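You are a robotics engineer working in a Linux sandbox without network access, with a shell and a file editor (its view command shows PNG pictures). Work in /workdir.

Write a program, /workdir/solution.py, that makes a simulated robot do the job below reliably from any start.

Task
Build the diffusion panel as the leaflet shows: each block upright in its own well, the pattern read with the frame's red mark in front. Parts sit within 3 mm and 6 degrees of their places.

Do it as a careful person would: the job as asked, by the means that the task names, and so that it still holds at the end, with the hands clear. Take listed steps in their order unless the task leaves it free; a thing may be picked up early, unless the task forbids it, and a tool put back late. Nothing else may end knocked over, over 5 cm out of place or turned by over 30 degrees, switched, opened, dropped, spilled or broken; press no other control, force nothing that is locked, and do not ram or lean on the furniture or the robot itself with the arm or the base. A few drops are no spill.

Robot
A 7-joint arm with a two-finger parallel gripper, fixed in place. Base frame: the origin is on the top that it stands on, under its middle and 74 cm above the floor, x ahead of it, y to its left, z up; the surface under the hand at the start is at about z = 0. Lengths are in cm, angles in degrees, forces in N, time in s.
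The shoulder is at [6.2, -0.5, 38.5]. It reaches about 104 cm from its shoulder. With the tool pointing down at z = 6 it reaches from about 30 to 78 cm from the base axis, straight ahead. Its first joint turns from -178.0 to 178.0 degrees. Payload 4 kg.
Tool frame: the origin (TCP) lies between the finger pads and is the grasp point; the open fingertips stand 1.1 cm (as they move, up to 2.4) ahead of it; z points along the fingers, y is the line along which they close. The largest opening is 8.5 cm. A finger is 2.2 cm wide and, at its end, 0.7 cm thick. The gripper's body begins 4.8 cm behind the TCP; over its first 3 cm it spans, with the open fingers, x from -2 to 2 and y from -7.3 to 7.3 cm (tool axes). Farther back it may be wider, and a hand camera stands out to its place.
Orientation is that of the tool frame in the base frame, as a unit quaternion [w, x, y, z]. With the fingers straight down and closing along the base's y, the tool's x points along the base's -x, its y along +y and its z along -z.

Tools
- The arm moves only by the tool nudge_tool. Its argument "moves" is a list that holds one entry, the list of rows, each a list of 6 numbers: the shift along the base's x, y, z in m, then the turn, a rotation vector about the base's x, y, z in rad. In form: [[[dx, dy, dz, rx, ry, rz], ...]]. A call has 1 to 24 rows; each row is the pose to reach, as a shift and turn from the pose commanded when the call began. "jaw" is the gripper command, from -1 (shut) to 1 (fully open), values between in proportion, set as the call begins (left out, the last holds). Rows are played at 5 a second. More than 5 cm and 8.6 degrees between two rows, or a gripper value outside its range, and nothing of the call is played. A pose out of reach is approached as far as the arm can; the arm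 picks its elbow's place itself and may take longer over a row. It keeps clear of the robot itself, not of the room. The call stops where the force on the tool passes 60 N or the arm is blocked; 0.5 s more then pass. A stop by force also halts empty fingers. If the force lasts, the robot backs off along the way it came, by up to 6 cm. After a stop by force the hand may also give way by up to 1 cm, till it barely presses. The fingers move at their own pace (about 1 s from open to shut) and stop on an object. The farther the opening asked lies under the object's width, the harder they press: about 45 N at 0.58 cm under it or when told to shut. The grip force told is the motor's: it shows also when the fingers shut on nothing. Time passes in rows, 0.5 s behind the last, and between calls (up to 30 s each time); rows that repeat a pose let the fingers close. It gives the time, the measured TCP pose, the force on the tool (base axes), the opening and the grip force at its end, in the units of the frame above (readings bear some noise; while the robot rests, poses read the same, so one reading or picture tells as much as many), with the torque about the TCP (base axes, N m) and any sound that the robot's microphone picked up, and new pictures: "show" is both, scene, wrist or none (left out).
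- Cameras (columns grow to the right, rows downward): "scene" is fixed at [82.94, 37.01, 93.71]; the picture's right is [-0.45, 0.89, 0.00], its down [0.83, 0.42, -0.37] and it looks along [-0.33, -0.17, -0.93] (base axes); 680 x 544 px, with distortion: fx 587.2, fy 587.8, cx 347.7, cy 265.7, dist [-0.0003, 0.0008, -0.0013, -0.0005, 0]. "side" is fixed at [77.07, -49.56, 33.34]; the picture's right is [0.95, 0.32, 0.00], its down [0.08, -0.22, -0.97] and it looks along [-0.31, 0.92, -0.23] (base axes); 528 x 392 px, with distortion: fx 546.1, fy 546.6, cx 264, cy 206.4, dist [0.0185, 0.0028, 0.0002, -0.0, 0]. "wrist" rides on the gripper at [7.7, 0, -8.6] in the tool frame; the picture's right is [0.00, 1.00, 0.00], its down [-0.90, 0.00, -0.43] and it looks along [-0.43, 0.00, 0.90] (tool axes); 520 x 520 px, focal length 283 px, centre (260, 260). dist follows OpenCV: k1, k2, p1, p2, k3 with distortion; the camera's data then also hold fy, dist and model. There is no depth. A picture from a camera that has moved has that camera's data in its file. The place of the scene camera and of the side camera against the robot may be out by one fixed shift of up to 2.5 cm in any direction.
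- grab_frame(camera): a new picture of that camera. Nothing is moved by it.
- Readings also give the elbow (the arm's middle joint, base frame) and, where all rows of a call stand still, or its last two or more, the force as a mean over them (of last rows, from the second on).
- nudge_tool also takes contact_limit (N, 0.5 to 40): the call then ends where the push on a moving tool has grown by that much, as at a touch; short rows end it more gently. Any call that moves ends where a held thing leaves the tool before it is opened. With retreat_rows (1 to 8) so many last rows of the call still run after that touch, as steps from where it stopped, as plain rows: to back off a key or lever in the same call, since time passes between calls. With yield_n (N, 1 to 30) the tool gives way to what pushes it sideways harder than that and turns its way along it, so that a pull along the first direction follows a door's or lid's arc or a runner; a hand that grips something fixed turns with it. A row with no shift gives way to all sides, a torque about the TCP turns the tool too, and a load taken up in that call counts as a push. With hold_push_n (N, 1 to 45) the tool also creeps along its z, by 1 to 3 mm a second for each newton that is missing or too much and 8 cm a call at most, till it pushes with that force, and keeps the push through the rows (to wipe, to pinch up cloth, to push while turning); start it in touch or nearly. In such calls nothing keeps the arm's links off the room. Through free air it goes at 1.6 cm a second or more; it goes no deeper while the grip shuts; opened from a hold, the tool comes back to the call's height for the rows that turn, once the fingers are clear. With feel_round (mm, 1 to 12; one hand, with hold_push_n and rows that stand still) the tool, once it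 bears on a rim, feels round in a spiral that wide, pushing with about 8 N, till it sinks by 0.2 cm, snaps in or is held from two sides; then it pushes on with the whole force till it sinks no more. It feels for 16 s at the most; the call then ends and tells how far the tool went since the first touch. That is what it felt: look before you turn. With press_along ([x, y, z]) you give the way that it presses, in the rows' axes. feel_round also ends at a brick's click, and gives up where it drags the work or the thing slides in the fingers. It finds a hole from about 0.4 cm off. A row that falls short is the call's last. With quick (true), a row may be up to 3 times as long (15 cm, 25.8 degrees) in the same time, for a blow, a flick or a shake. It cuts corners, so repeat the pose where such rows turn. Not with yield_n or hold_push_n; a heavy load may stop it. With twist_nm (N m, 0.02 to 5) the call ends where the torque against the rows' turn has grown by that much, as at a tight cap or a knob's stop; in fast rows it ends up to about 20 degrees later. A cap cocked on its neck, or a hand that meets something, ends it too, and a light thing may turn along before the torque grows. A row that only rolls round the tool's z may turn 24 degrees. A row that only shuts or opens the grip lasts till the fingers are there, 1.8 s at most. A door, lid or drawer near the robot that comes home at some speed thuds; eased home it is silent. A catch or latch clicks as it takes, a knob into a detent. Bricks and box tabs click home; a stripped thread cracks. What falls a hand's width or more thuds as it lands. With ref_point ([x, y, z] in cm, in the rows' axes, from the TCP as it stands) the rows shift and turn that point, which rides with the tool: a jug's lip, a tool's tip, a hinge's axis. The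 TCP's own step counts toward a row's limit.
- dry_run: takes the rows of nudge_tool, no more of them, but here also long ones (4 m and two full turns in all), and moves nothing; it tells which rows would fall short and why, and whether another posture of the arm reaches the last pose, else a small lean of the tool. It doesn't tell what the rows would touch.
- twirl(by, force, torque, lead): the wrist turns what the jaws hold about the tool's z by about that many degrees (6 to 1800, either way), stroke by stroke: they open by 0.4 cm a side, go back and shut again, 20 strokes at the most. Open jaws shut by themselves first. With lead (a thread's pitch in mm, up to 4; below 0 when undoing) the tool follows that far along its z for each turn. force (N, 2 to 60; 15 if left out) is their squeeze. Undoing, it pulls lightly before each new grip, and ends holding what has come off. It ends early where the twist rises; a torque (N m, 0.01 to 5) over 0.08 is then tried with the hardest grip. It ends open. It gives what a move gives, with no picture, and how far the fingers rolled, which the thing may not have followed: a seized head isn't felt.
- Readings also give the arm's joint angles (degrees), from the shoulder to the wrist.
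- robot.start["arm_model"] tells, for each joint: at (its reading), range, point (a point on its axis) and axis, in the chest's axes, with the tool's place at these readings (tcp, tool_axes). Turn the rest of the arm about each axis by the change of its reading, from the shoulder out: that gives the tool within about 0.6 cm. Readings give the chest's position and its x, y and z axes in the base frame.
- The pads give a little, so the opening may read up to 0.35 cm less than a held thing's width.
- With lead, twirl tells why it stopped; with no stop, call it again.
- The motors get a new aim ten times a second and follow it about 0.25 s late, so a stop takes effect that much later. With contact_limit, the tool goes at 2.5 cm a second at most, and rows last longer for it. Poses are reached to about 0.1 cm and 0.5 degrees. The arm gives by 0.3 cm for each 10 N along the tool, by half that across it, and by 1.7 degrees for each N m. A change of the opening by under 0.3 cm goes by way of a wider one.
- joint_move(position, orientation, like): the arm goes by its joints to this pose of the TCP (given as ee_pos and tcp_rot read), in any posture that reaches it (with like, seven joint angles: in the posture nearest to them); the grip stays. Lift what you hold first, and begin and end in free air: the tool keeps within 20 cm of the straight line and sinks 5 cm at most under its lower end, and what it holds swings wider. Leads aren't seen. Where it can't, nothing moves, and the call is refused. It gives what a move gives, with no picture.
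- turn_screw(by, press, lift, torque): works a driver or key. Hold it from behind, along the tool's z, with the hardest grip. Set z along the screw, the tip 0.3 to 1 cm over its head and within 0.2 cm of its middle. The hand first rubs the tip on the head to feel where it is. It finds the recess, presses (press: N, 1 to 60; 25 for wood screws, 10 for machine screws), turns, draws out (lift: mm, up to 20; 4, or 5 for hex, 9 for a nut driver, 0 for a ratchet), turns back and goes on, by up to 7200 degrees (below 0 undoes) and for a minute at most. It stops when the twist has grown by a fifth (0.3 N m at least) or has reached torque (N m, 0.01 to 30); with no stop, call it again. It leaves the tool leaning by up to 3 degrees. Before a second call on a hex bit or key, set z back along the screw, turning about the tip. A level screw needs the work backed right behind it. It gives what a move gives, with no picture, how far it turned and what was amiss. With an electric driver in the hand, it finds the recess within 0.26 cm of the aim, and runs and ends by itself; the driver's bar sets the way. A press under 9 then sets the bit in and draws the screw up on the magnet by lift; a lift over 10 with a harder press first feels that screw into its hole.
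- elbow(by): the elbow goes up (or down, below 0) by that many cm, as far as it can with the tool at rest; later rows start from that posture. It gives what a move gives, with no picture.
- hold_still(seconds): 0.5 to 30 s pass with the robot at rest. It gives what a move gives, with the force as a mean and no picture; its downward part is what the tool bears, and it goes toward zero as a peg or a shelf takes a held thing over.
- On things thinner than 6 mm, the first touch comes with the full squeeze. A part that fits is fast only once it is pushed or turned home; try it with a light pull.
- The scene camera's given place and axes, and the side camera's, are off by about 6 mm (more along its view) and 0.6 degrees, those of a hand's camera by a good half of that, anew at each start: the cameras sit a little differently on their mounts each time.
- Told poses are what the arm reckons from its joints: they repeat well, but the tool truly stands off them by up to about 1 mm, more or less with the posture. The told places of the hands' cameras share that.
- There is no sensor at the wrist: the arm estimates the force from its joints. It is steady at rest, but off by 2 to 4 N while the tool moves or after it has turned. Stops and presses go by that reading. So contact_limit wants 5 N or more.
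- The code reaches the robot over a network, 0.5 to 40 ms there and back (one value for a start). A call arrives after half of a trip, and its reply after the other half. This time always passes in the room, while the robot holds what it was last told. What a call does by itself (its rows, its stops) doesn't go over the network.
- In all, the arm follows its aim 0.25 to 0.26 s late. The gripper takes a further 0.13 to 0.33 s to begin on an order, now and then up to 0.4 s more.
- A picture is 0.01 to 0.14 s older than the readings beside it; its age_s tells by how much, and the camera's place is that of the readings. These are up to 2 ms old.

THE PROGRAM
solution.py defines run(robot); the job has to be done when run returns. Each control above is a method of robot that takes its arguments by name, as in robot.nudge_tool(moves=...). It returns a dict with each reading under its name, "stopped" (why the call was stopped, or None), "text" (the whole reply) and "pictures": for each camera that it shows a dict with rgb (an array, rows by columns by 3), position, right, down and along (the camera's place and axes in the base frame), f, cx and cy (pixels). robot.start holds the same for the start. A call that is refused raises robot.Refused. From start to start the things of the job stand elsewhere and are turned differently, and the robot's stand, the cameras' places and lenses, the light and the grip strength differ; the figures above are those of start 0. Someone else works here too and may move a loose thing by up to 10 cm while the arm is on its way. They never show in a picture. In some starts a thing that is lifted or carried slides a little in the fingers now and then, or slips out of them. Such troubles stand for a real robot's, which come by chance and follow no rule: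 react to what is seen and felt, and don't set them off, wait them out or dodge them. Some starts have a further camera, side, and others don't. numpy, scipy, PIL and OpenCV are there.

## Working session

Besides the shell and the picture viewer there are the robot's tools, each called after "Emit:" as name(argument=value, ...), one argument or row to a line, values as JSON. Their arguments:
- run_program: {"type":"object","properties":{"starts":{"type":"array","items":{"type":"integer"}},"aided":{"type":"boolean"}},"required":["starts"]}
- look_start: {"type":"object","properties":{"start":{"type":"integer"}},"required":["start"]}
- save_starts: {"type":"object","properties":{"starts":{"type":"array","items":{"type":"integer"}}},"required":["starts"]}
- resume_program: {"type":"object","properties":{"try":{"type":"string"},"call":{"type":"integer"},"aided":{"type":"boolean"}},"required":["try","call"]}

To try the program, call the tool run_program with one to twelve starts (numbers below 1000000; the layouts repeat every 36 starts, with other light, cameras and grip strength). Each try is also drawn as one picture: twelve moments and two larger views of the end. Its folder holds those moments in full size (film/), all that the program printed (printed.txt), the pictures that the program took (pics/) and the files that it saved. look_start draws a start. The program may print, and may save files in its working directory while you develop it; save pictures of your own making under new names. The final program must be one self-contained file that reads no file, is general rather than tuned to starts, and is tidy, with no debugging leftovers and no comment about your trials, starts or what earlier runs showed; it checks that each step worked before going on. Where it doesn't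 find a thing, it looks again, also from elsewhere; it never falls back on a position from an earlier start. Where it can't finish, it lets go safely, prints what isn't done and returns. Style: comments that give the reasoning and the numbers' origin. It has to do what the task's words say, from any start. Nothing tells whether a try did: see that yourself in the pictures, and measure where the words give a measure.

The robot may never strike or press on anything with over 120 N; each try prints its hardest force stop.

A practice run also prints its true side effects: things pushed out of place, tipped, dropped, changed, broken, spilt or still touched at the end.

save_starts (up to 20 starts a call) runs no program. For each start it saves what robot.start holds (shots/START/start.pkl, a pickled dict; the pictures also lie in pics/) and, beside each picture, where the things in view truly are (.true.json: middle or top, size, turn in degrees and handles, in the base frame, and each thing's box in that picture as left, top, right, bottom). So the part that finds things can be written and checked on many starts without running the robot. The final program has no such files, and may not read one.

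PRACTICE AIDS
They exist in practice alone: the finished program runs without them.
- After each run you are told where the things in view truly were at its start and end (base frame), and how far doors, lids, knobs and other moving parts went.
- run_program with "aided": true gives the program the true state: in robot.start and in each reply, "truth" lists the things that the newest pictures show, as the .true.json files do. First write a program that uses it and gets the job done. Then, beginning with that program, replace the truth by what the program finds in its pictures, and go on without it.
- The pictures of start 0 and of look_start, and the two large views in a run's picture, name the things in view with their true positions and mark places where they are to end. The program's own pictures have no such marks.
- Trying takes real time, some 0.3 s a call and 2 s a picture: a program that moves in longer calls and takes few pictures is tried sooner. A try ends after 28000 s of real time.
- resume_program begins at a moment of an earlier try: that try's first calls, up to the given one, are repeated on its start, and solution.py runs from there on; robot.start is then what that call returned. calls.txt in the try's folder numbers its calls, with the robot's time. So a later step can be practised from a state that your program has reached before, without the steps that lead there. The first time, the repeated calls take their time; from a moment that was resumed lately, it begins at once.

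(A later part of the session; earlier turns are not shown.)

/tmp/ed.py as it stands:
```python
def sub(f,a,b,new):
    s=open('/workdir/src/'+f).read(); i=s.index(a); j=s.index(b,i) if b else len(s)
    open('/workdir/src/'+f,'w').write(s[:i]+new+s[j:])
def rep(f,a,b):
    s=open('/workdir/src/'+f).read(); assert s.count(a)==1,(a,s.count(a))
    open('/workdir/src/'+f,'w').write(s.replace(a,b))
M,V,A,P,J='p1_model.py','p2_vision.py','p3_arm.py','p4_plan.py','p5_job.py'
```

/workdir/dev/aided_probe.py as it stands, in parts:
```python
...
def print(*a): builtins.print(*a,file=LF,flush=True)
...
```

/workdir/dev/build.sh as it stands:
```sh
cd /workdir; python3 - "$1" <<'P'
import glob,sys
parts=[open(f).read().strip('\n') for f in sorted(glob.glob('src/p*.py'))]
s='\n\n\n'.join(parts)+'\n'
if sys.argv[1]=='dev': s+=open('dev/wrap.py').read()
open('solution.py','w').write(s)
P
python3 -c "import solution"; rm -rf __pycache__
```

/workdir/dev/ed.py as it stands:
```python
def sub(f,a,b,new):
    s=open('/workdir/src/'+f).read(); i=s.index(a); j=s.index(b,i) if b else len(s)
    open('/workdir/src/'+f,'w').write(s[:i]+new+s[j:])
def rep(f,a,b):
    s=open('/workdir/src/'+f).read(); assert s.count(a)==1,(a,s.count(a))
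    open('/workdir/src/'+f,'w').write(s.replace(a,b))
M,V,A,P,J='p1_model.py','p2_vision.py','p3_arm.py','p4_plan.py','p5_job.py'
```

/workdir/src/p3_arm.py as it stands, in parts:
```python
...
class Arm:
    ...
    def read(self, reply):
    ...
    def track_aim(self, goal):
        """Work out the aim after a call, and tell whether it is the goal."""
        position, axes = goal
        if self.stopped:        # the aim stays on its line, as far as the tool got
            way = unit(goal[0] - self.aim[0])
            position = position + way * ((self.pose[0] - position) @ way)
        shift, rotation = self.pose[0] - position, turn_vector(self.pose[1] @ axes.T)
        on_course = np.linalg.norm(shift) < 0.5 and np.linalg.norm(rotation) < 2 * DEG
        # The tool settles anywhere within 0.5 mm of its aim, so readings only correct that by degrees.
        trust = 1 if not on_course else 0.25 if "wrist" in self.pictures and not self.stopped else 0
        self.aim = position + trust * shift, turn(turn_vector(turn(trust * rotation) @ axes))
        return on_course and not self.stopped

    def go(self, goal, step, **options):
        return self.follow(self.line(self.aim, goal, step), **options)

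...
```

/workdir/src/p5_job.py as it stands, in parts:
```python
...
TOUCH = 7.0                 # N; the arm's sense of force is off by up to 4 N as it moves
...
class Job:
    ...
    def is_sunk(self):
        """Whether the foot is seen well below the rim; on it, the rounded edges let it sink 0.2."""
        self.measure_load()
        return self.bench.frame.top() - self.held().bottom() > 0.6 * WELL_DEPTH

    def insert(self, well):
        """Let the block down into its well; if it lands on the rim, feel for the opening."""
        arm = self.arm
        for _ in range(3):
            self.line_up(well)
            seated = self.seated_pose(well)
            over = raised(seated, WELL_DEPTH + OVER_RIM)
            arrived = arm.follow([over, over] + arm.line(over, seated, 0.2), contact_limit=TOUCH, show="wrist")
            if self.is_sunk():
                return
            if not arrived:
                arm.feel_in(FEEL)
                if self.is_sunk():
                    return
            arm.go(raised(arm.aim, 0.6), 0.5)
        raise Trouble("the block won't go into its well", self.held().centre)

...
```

View /workdir/runs/013_start8/film.png

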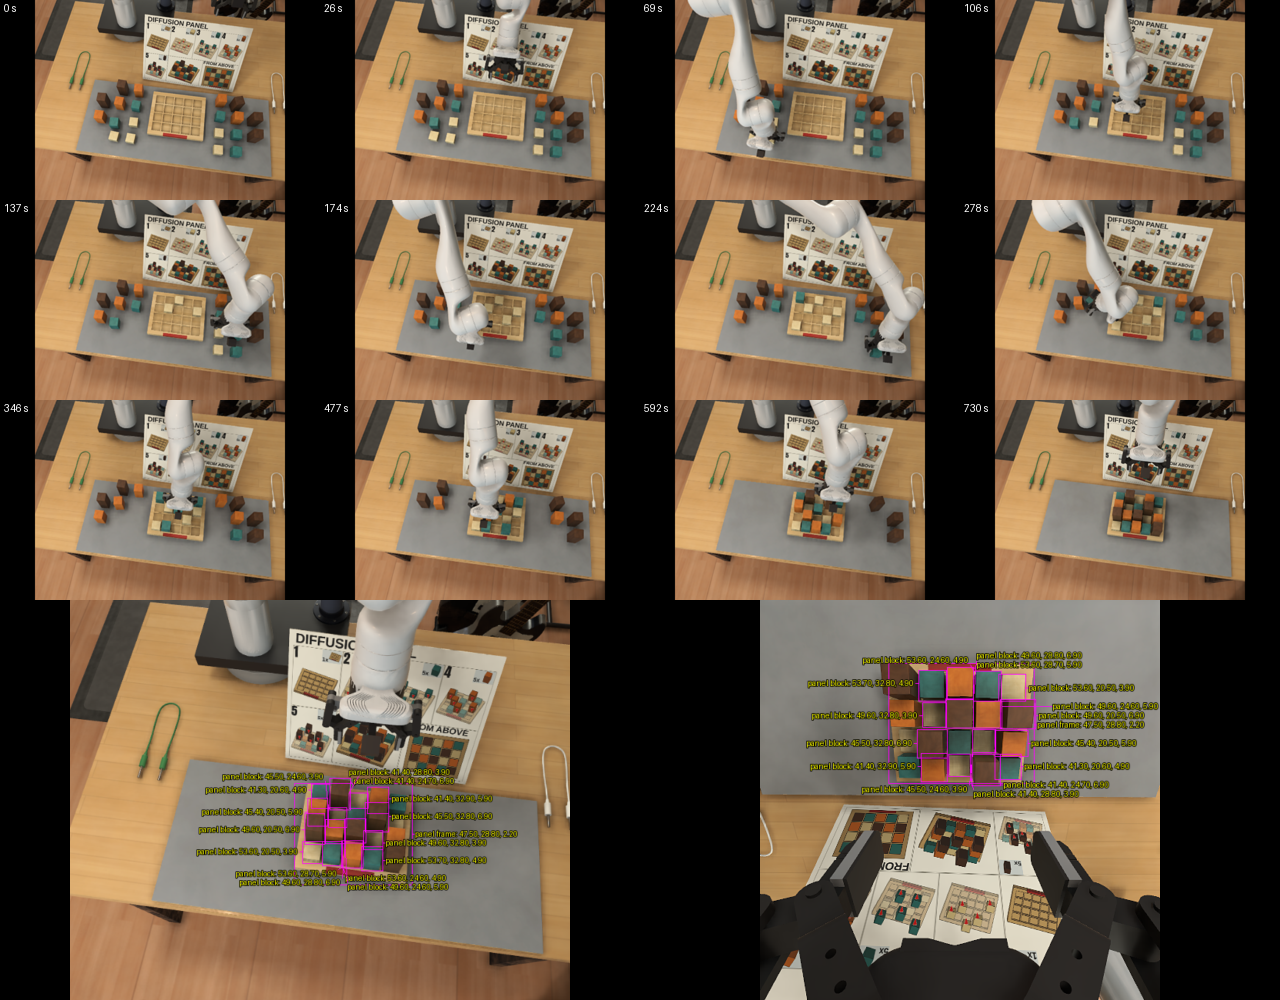

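```bash
cd /workdir && python3 - <<'E' | cut -c1-420
import pickle,numpy as np
for s,ks in ((6,range(191,203)),(8,(188,189,190,191,79,80,81)),(10,(125,126,127)),(14,(172,173,174)),(16,(80,81,82,177,178,179))):
    log=pickle.load(open(f'runs/013_start{s}/log.pkl','rb'))
    for k in ks:
        n,kw,r=log[k]; print(s,k,r['time_s'],r['ee_pos'],r['force'],np.round(np.array(kw['moves'][0][-1][:3])*100,2) if 'moves' in kw else n, r['text'][:260].replace('\n','|') if 'feel_round' in kw else '')
E
```

```text
6 191 453.4 [40.73, 22.95, 12.38] [2.0, -0.6, -1.9] [ 0.    0.   -7.63] 
6 192 455.6 [40.68, 22.92, 11.84] [-0.5, 0.4, -1.7] [-0.04 -0.   -1.4 ] 
6 193 456.5 [40.68, 22.91, 11.83] [0.0, 1.1, -0.9] [0. 0. 0.] 
6 194 474.2 [40.7, 22.99, 10.99] [0.3, 0.1, 10.1] [0. 0. 0.] time_s: 474.2|ee_pos: [40.7, 22.99, 10.99]|tcp_rot: [-0.002, 1.0, 0.003, 0.003]|force: [0.3, 0.1, 10.1]|mean force: [-1.49, -2.19, 7.22]|moment: [0.08, 0.09, 0.01]|width: 3.59|gripper_force: 41.9|joint angles: [45.5, 41.8, 17.4, 113.4, -25.2, 28.0, -9.5]|elbow
6 195 475.1 [40.7, 22.99, 10.99] [0.7, -0.1, 10.1] [0. 0. 0.] 
6 196 477.0 [40.7, 23.0, 10.99] [-0.2, -0.7, 0.7] [0. 0. 0.] 
6 197 478.6 [40.5, 22.82, 15.59] [0.8, -0.2, 0.9] [ 0.   -0.02  5.  ] 
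6 198 481.2 [38.16, 1.83, 14.29] [-0.4, 1.3, -0.8] [ -2.37 -20.98  -1.37] 
6 199 482.9 [38.15, 1.86, 12.45] [-0.7, -2.8, 1.7] [ 0.    0.02 -1.78] 
6 200 485.1 [38.18, 1.89, 9.37] [-2.7, -0.3, -0.2] [ 0.02  0.04 -3.1 ] 
6 201 486.1 [38.18, 1.89, 9.36] [0.2, 1.7, -0.7] [0.01 0.02 0.04] 
6 202 487.1 [38.17, 2.01, 9.47] [1.4, -2.9, 0.5] [0.02 0.01 0.05] 
8 188 454.2 [49.29, 24.64, 11.92] [-0.1, -0.6, -0.1] [-0.01  0.   -1.4 ] 
8 189 455.1 [49.29, 24.64, 11.93] [-0.2, -0.7, -0.6] [0. 0. 0.] 
8 190 472.8 [49.44, 24.52, 11.1] [-4.3, 2.9, 5.2] [0. 0. 0.] time_s: 472.8|ee_pos: [49.44, 24.52, 11.1]|tcp_rot: [-0.004, 1.0, 0.004, -0.002]|force: [-4.3, 2.9, 5.2]|mean force: [-0.96, -0.86, 6.47]|moment: [-0.09, 0.33, -0.1]|width: 3.59|gripper_force: 44.9|joint angles: [34.6, 47.2, 8.9, 95.9, -11.6, 37.8, -18.9]|elbo
8 191 473.7 [49.44, 24.52, 11.11] [-4.2, 2.9, 5.1] [0. 0. 0.] 
8 79 206.3 [41.01, 20.5, 8.45] [-0.1, 0.5, 0.4] [-0.02  0.02 -1.32] 
8 80 207.2 [41.02, 20.5, 8.44] [-0.2, 0.4, 0.2] [0. 0. 0.] 
8 81 210.8 [41.1, 20.45, 7.87] [1.1, 0.8, 0.1] [0. 0. 0.] time_s: 210.8|ee_pos: [41.1, 20.45, 7.87]|tcp_rot: [0.003, 1.0, -0.002, 0.009]|force: [1.1, 0.8, 0.1]|mean force: [0.02, -0.14, 5.82]|moment: [-0.06, 0.1, 0.15]|width: 3.59|gripper_force: 43.3|joint angles: [26.2, 45.0, -6.2, 115.4, 15.4, 19.7, -45.3]|elbow: [
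10 125 304.6 [52.99, 31.16, 9.44] [-0.6, -2.0, -0.5] [-0.01  0.   -1.34] 
10 126 305.5 [52.98, 31.16, 9.4] [-0.6, -1.2, -1.0] [0. 0. 0.] 
10 127 323.2 [52.95, 31.19, 8.59] [-8.3, 1.5, 8.4] [0. 0. 0.] time_s: 323.2|ee_pos: [52.95, 31.19, 8.59]|tcp_rot: [-0.001, 1.0, 0.007, -0.007]|force: [-8.3, 1.5, 8.4]|mean force: [-1.45, -1.06, 7.32]|moment: [0.05, 0.07, -0.24]|width: 3.59|gripper_force: 43.8|joint angles: [24.4, 57.4, -16.4, 79.5, 18.5, 46.3, -45.7]|elb
14 172 411.2 [48.76, 35.3, 10.92] [-1.1, -1.5, -2.2] [-0.01 -0.   -1.4 ] 
14 173 412.1 [48.77, 35.3, 10.94] [-1.1, -1.8, -2.1] [0. 0. 0.] 
14 174 429.8 [48.76, 35.44, 10.07] [-3.5, 1.4, 6.8] [0. 0. 0.] time_s: 429.8|ee_pos: [48.76, 35.44, 10.07]|tcp_rot: [-0.004, 1.0, -0.015, -0.002]|force: [-3.5, 1.4, 6.8]|mean force: [-0.7, -1.97, 5.91]|moment: [0.22, 0.29, 0.2]|width: 3.58|gripper_force: 35.9|joint angles: [43.7, 53.2, 8.0, 83.2, -10.0, 44.2, -33.3]|elbow
16 80 207.9 [40.86, 23.81, 7.78] [-1.2, 1.9, -1.5] [-0.01  0.01 -1.35] 
16 81 208.8 [40.85, 23.8, 7.76] [-0.8, 1.7, -1.3] [0. 0. 0.] 
16 82 226.5 [40.9, 23.86, 6.95] [1.1, 0.8, 9.0] [0. 0. 0.] time_s: 226.5|ee_pos: [40.9, 23.86, 6.95]|tcp_rot: [0.0, 1.0, 0.0, 0.004]|force: [1.1, 0.8, 9.0]|mean force: [-1.94, 1.14, 7.96]|moment: [0.04, -0.33, -0.08]|width: 3.6|gripper_force: 20.6|joint angles: [23.3, 48.6, -16.1, 111.5, 31.6, 23.9, -63.4]|elbow: [35.
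16 177 434.1 [49.17, 40.31, 11.36] [2.2, 0.3, -1.1] [ 0.02  0.   -1.46] 
16 178 435.0 [49.18, 40.31, 11.41] [1.9, 0.1, -0.8] [0. 0. 0.] 
16 179 452.7 [49.12, 40.59, 10.39] [0.9, -3.0, 4.3] [0. 0. 0.] time_s: 452.7|ee_pos: [49.12, 40.59, 10.39]|tcp_rot: [0.001, 1.0, -0.007, 0.003]|force: [0.9, -3.0, 4.3]|mean force: [1.1, -0.36, 7.38]|moment: [-0.05, 0.2, 0.0]|width: 3.6|gripper_force: 21.3|joint angles: [32.5, 59.0, -21.7, 73.0, 23.9, 52.2, -60.1]|elbow: [
```

```bash
cd /workdir && python3 - <<'E'
exec(open('dev/ed.py').read())
sub(A,"        # The tool settles anywhere within 0.5 mm","        self.aim = position + trust",'''        # The tool settles anywhere within 0.5 mm of its aim, so readings only correct that by degrees,
        # unless a long, free move ends farther off: a press or a stop has then shifted the aim.
        shifted = np.linalg.norm(shift) > 0.12 and np.linalg.norm(goal[0] - self.aim[0]) > 1.6 and not self.stopped
        trust = 1 if shifted or not on_course else 0.25 if "wrist" in self.pictures and not self.stopped else 0
''')
rep(J,'''            if self.is_sunk():
                return
            if not arrived:''','''            # One stop may be a graze, or the noise of the sense of force; a rim stops it twice.
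            arrived = arrived or arm.go(seated, 0.2, contact_limit=TOUCH, show="wrist")
            if self.is_sunk():
                return
            if not arrived:''')
E
cat > dev/chk.py <<'E'
import sys,glob,pickle,numpy as np,cv2
P=['TBCOT','OCTBC','BOBCO','CTOTB']
ims=[]
for d in sorted(glob.glob(f'/workdir/runs/{sys.argv[1]}_*')):
    im=cv2.imread(d+'/film.png'); a=im[600:1000,70:570][130:400,60:480]; b=im[600:870,760:1160]
    fs=sorted(glob.glob(d+'/pics/*_wrist.png'),key=lambda f:int(f.split('/')[-1].split('_')[0]))
    w=cv2.imread(fs[-1])[20:320,90:430]; s=cv2.imread(sorted(glob.glob(d+'/film/*'))[-1]); s=cv2.resize(s[140:,40:],(440,300),interpolation=cv2.INTER_AREA)
    t=np.hstack([s,w]); cv2.putText(t,d.split('_')[-1],(5,20),0,.7,(255,0,0),2); ims.append(t)
    try: log=pickle.load(open(d+'/log.pkl','rb'))
    except: continue
    tr=[l[2]['truth'] for l in log if l[2].get('truth')]
    if not tr: continue
    tr=tr[-1]; fr=[x for x in tr if x['name']=='panel frame'][0]; 
    print(d[14:],len(tr),max(min(x['tilt'],180-x['tilt']) for x in tr))
while len(ims)%2: ims.append(ims[0]*0)
cv2.imwrite('/workdir/dev/a.png',np.vstack([np.hstack(ims[i:i+2]) for i in range(0,len(ims),2)]))
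E
python3 dev/chk.py 013; python3 - <<'E' | cut -c1-200 | head -50
import pickle,glob,numpy as np
for d in sorted(glob.glob('/workdir/runs/013_*')):
    log=pickle.load(open(d+'/log.pkl','rb'))
    print(d[14:],[(k,kw.get('contact_limit'),r['force'][2]) for k,(n,kw,r) in enumerate(log) if r['stopped'] and 'feel_round' not in kw], 'maxF',max(np.linalg.norm(r['force']) for n,kw,r in log if 'force' in r).round(1), [r['sound'] for n,kw,r in log if r.get('sound')])
E
```

```text
013_start0 16 0
013_start10 16 0
013_start11 16 0
013_start13 16 0
013_start14 16 0
013_start16 16 0
013_start5 16 0
013_start6 16 0
013_start8 16 0
013_start9 16 0
013_start0 [] maxF 4.2 []
013_start10 [(125, 7.0, -0.5)] maxF 12.1 []
013_start11 [(93, 7.0, 0.5)] maxF 5.5 []
013_start13 [(56, 7.0, 0.9)] maxF 4.9 []
013_start14 [(158, 7.0, 0.2), (172, 7.0, -2.2), (217, None, -0.4)] maxF 8.4 []
013_start16 [(80, 7.0, -1.5), (177, 7.0, -1.1)] maxF 9.1 []
013_start5 [] maxF 6.7 []
013_start6 [(192, 7.0, -1.7)] maxF 10.1 []
013_start8 [(79, 7.0, 0.4), (101, None, -0.2), (188, 7.0, -0.1), (255, None, -2.2), (277, None, -0.6)] maxF 7.3 []
013_start9 [] maxF 5.4 []
```

View /workdir/dev/a.png

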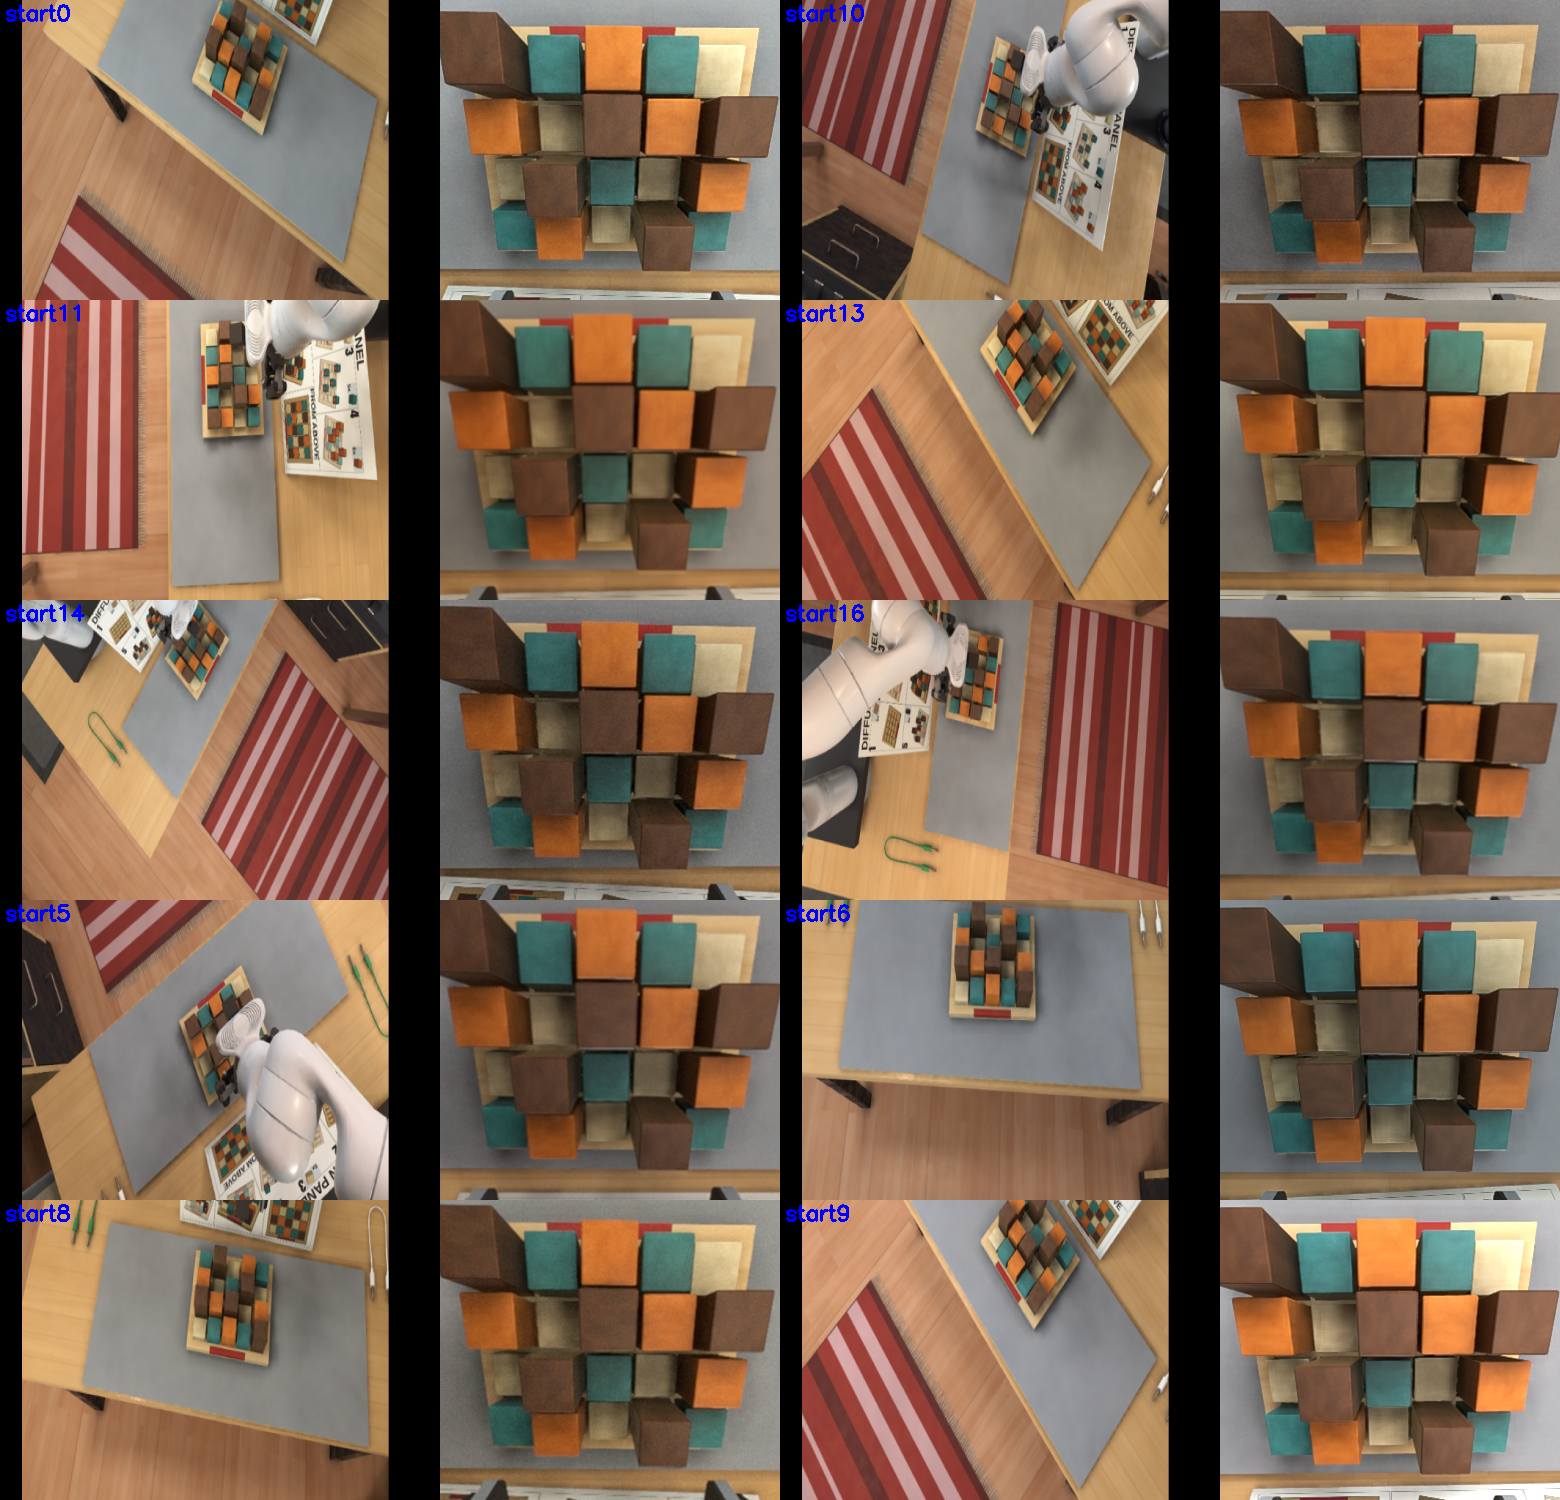

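```bash
cd /workdir && bash dev/build.sh dev; df -h . | tail -1; du -sh runs
```

```text
/dev/vda        252G  5.8G   76G   8% /
4.1G	runs
```

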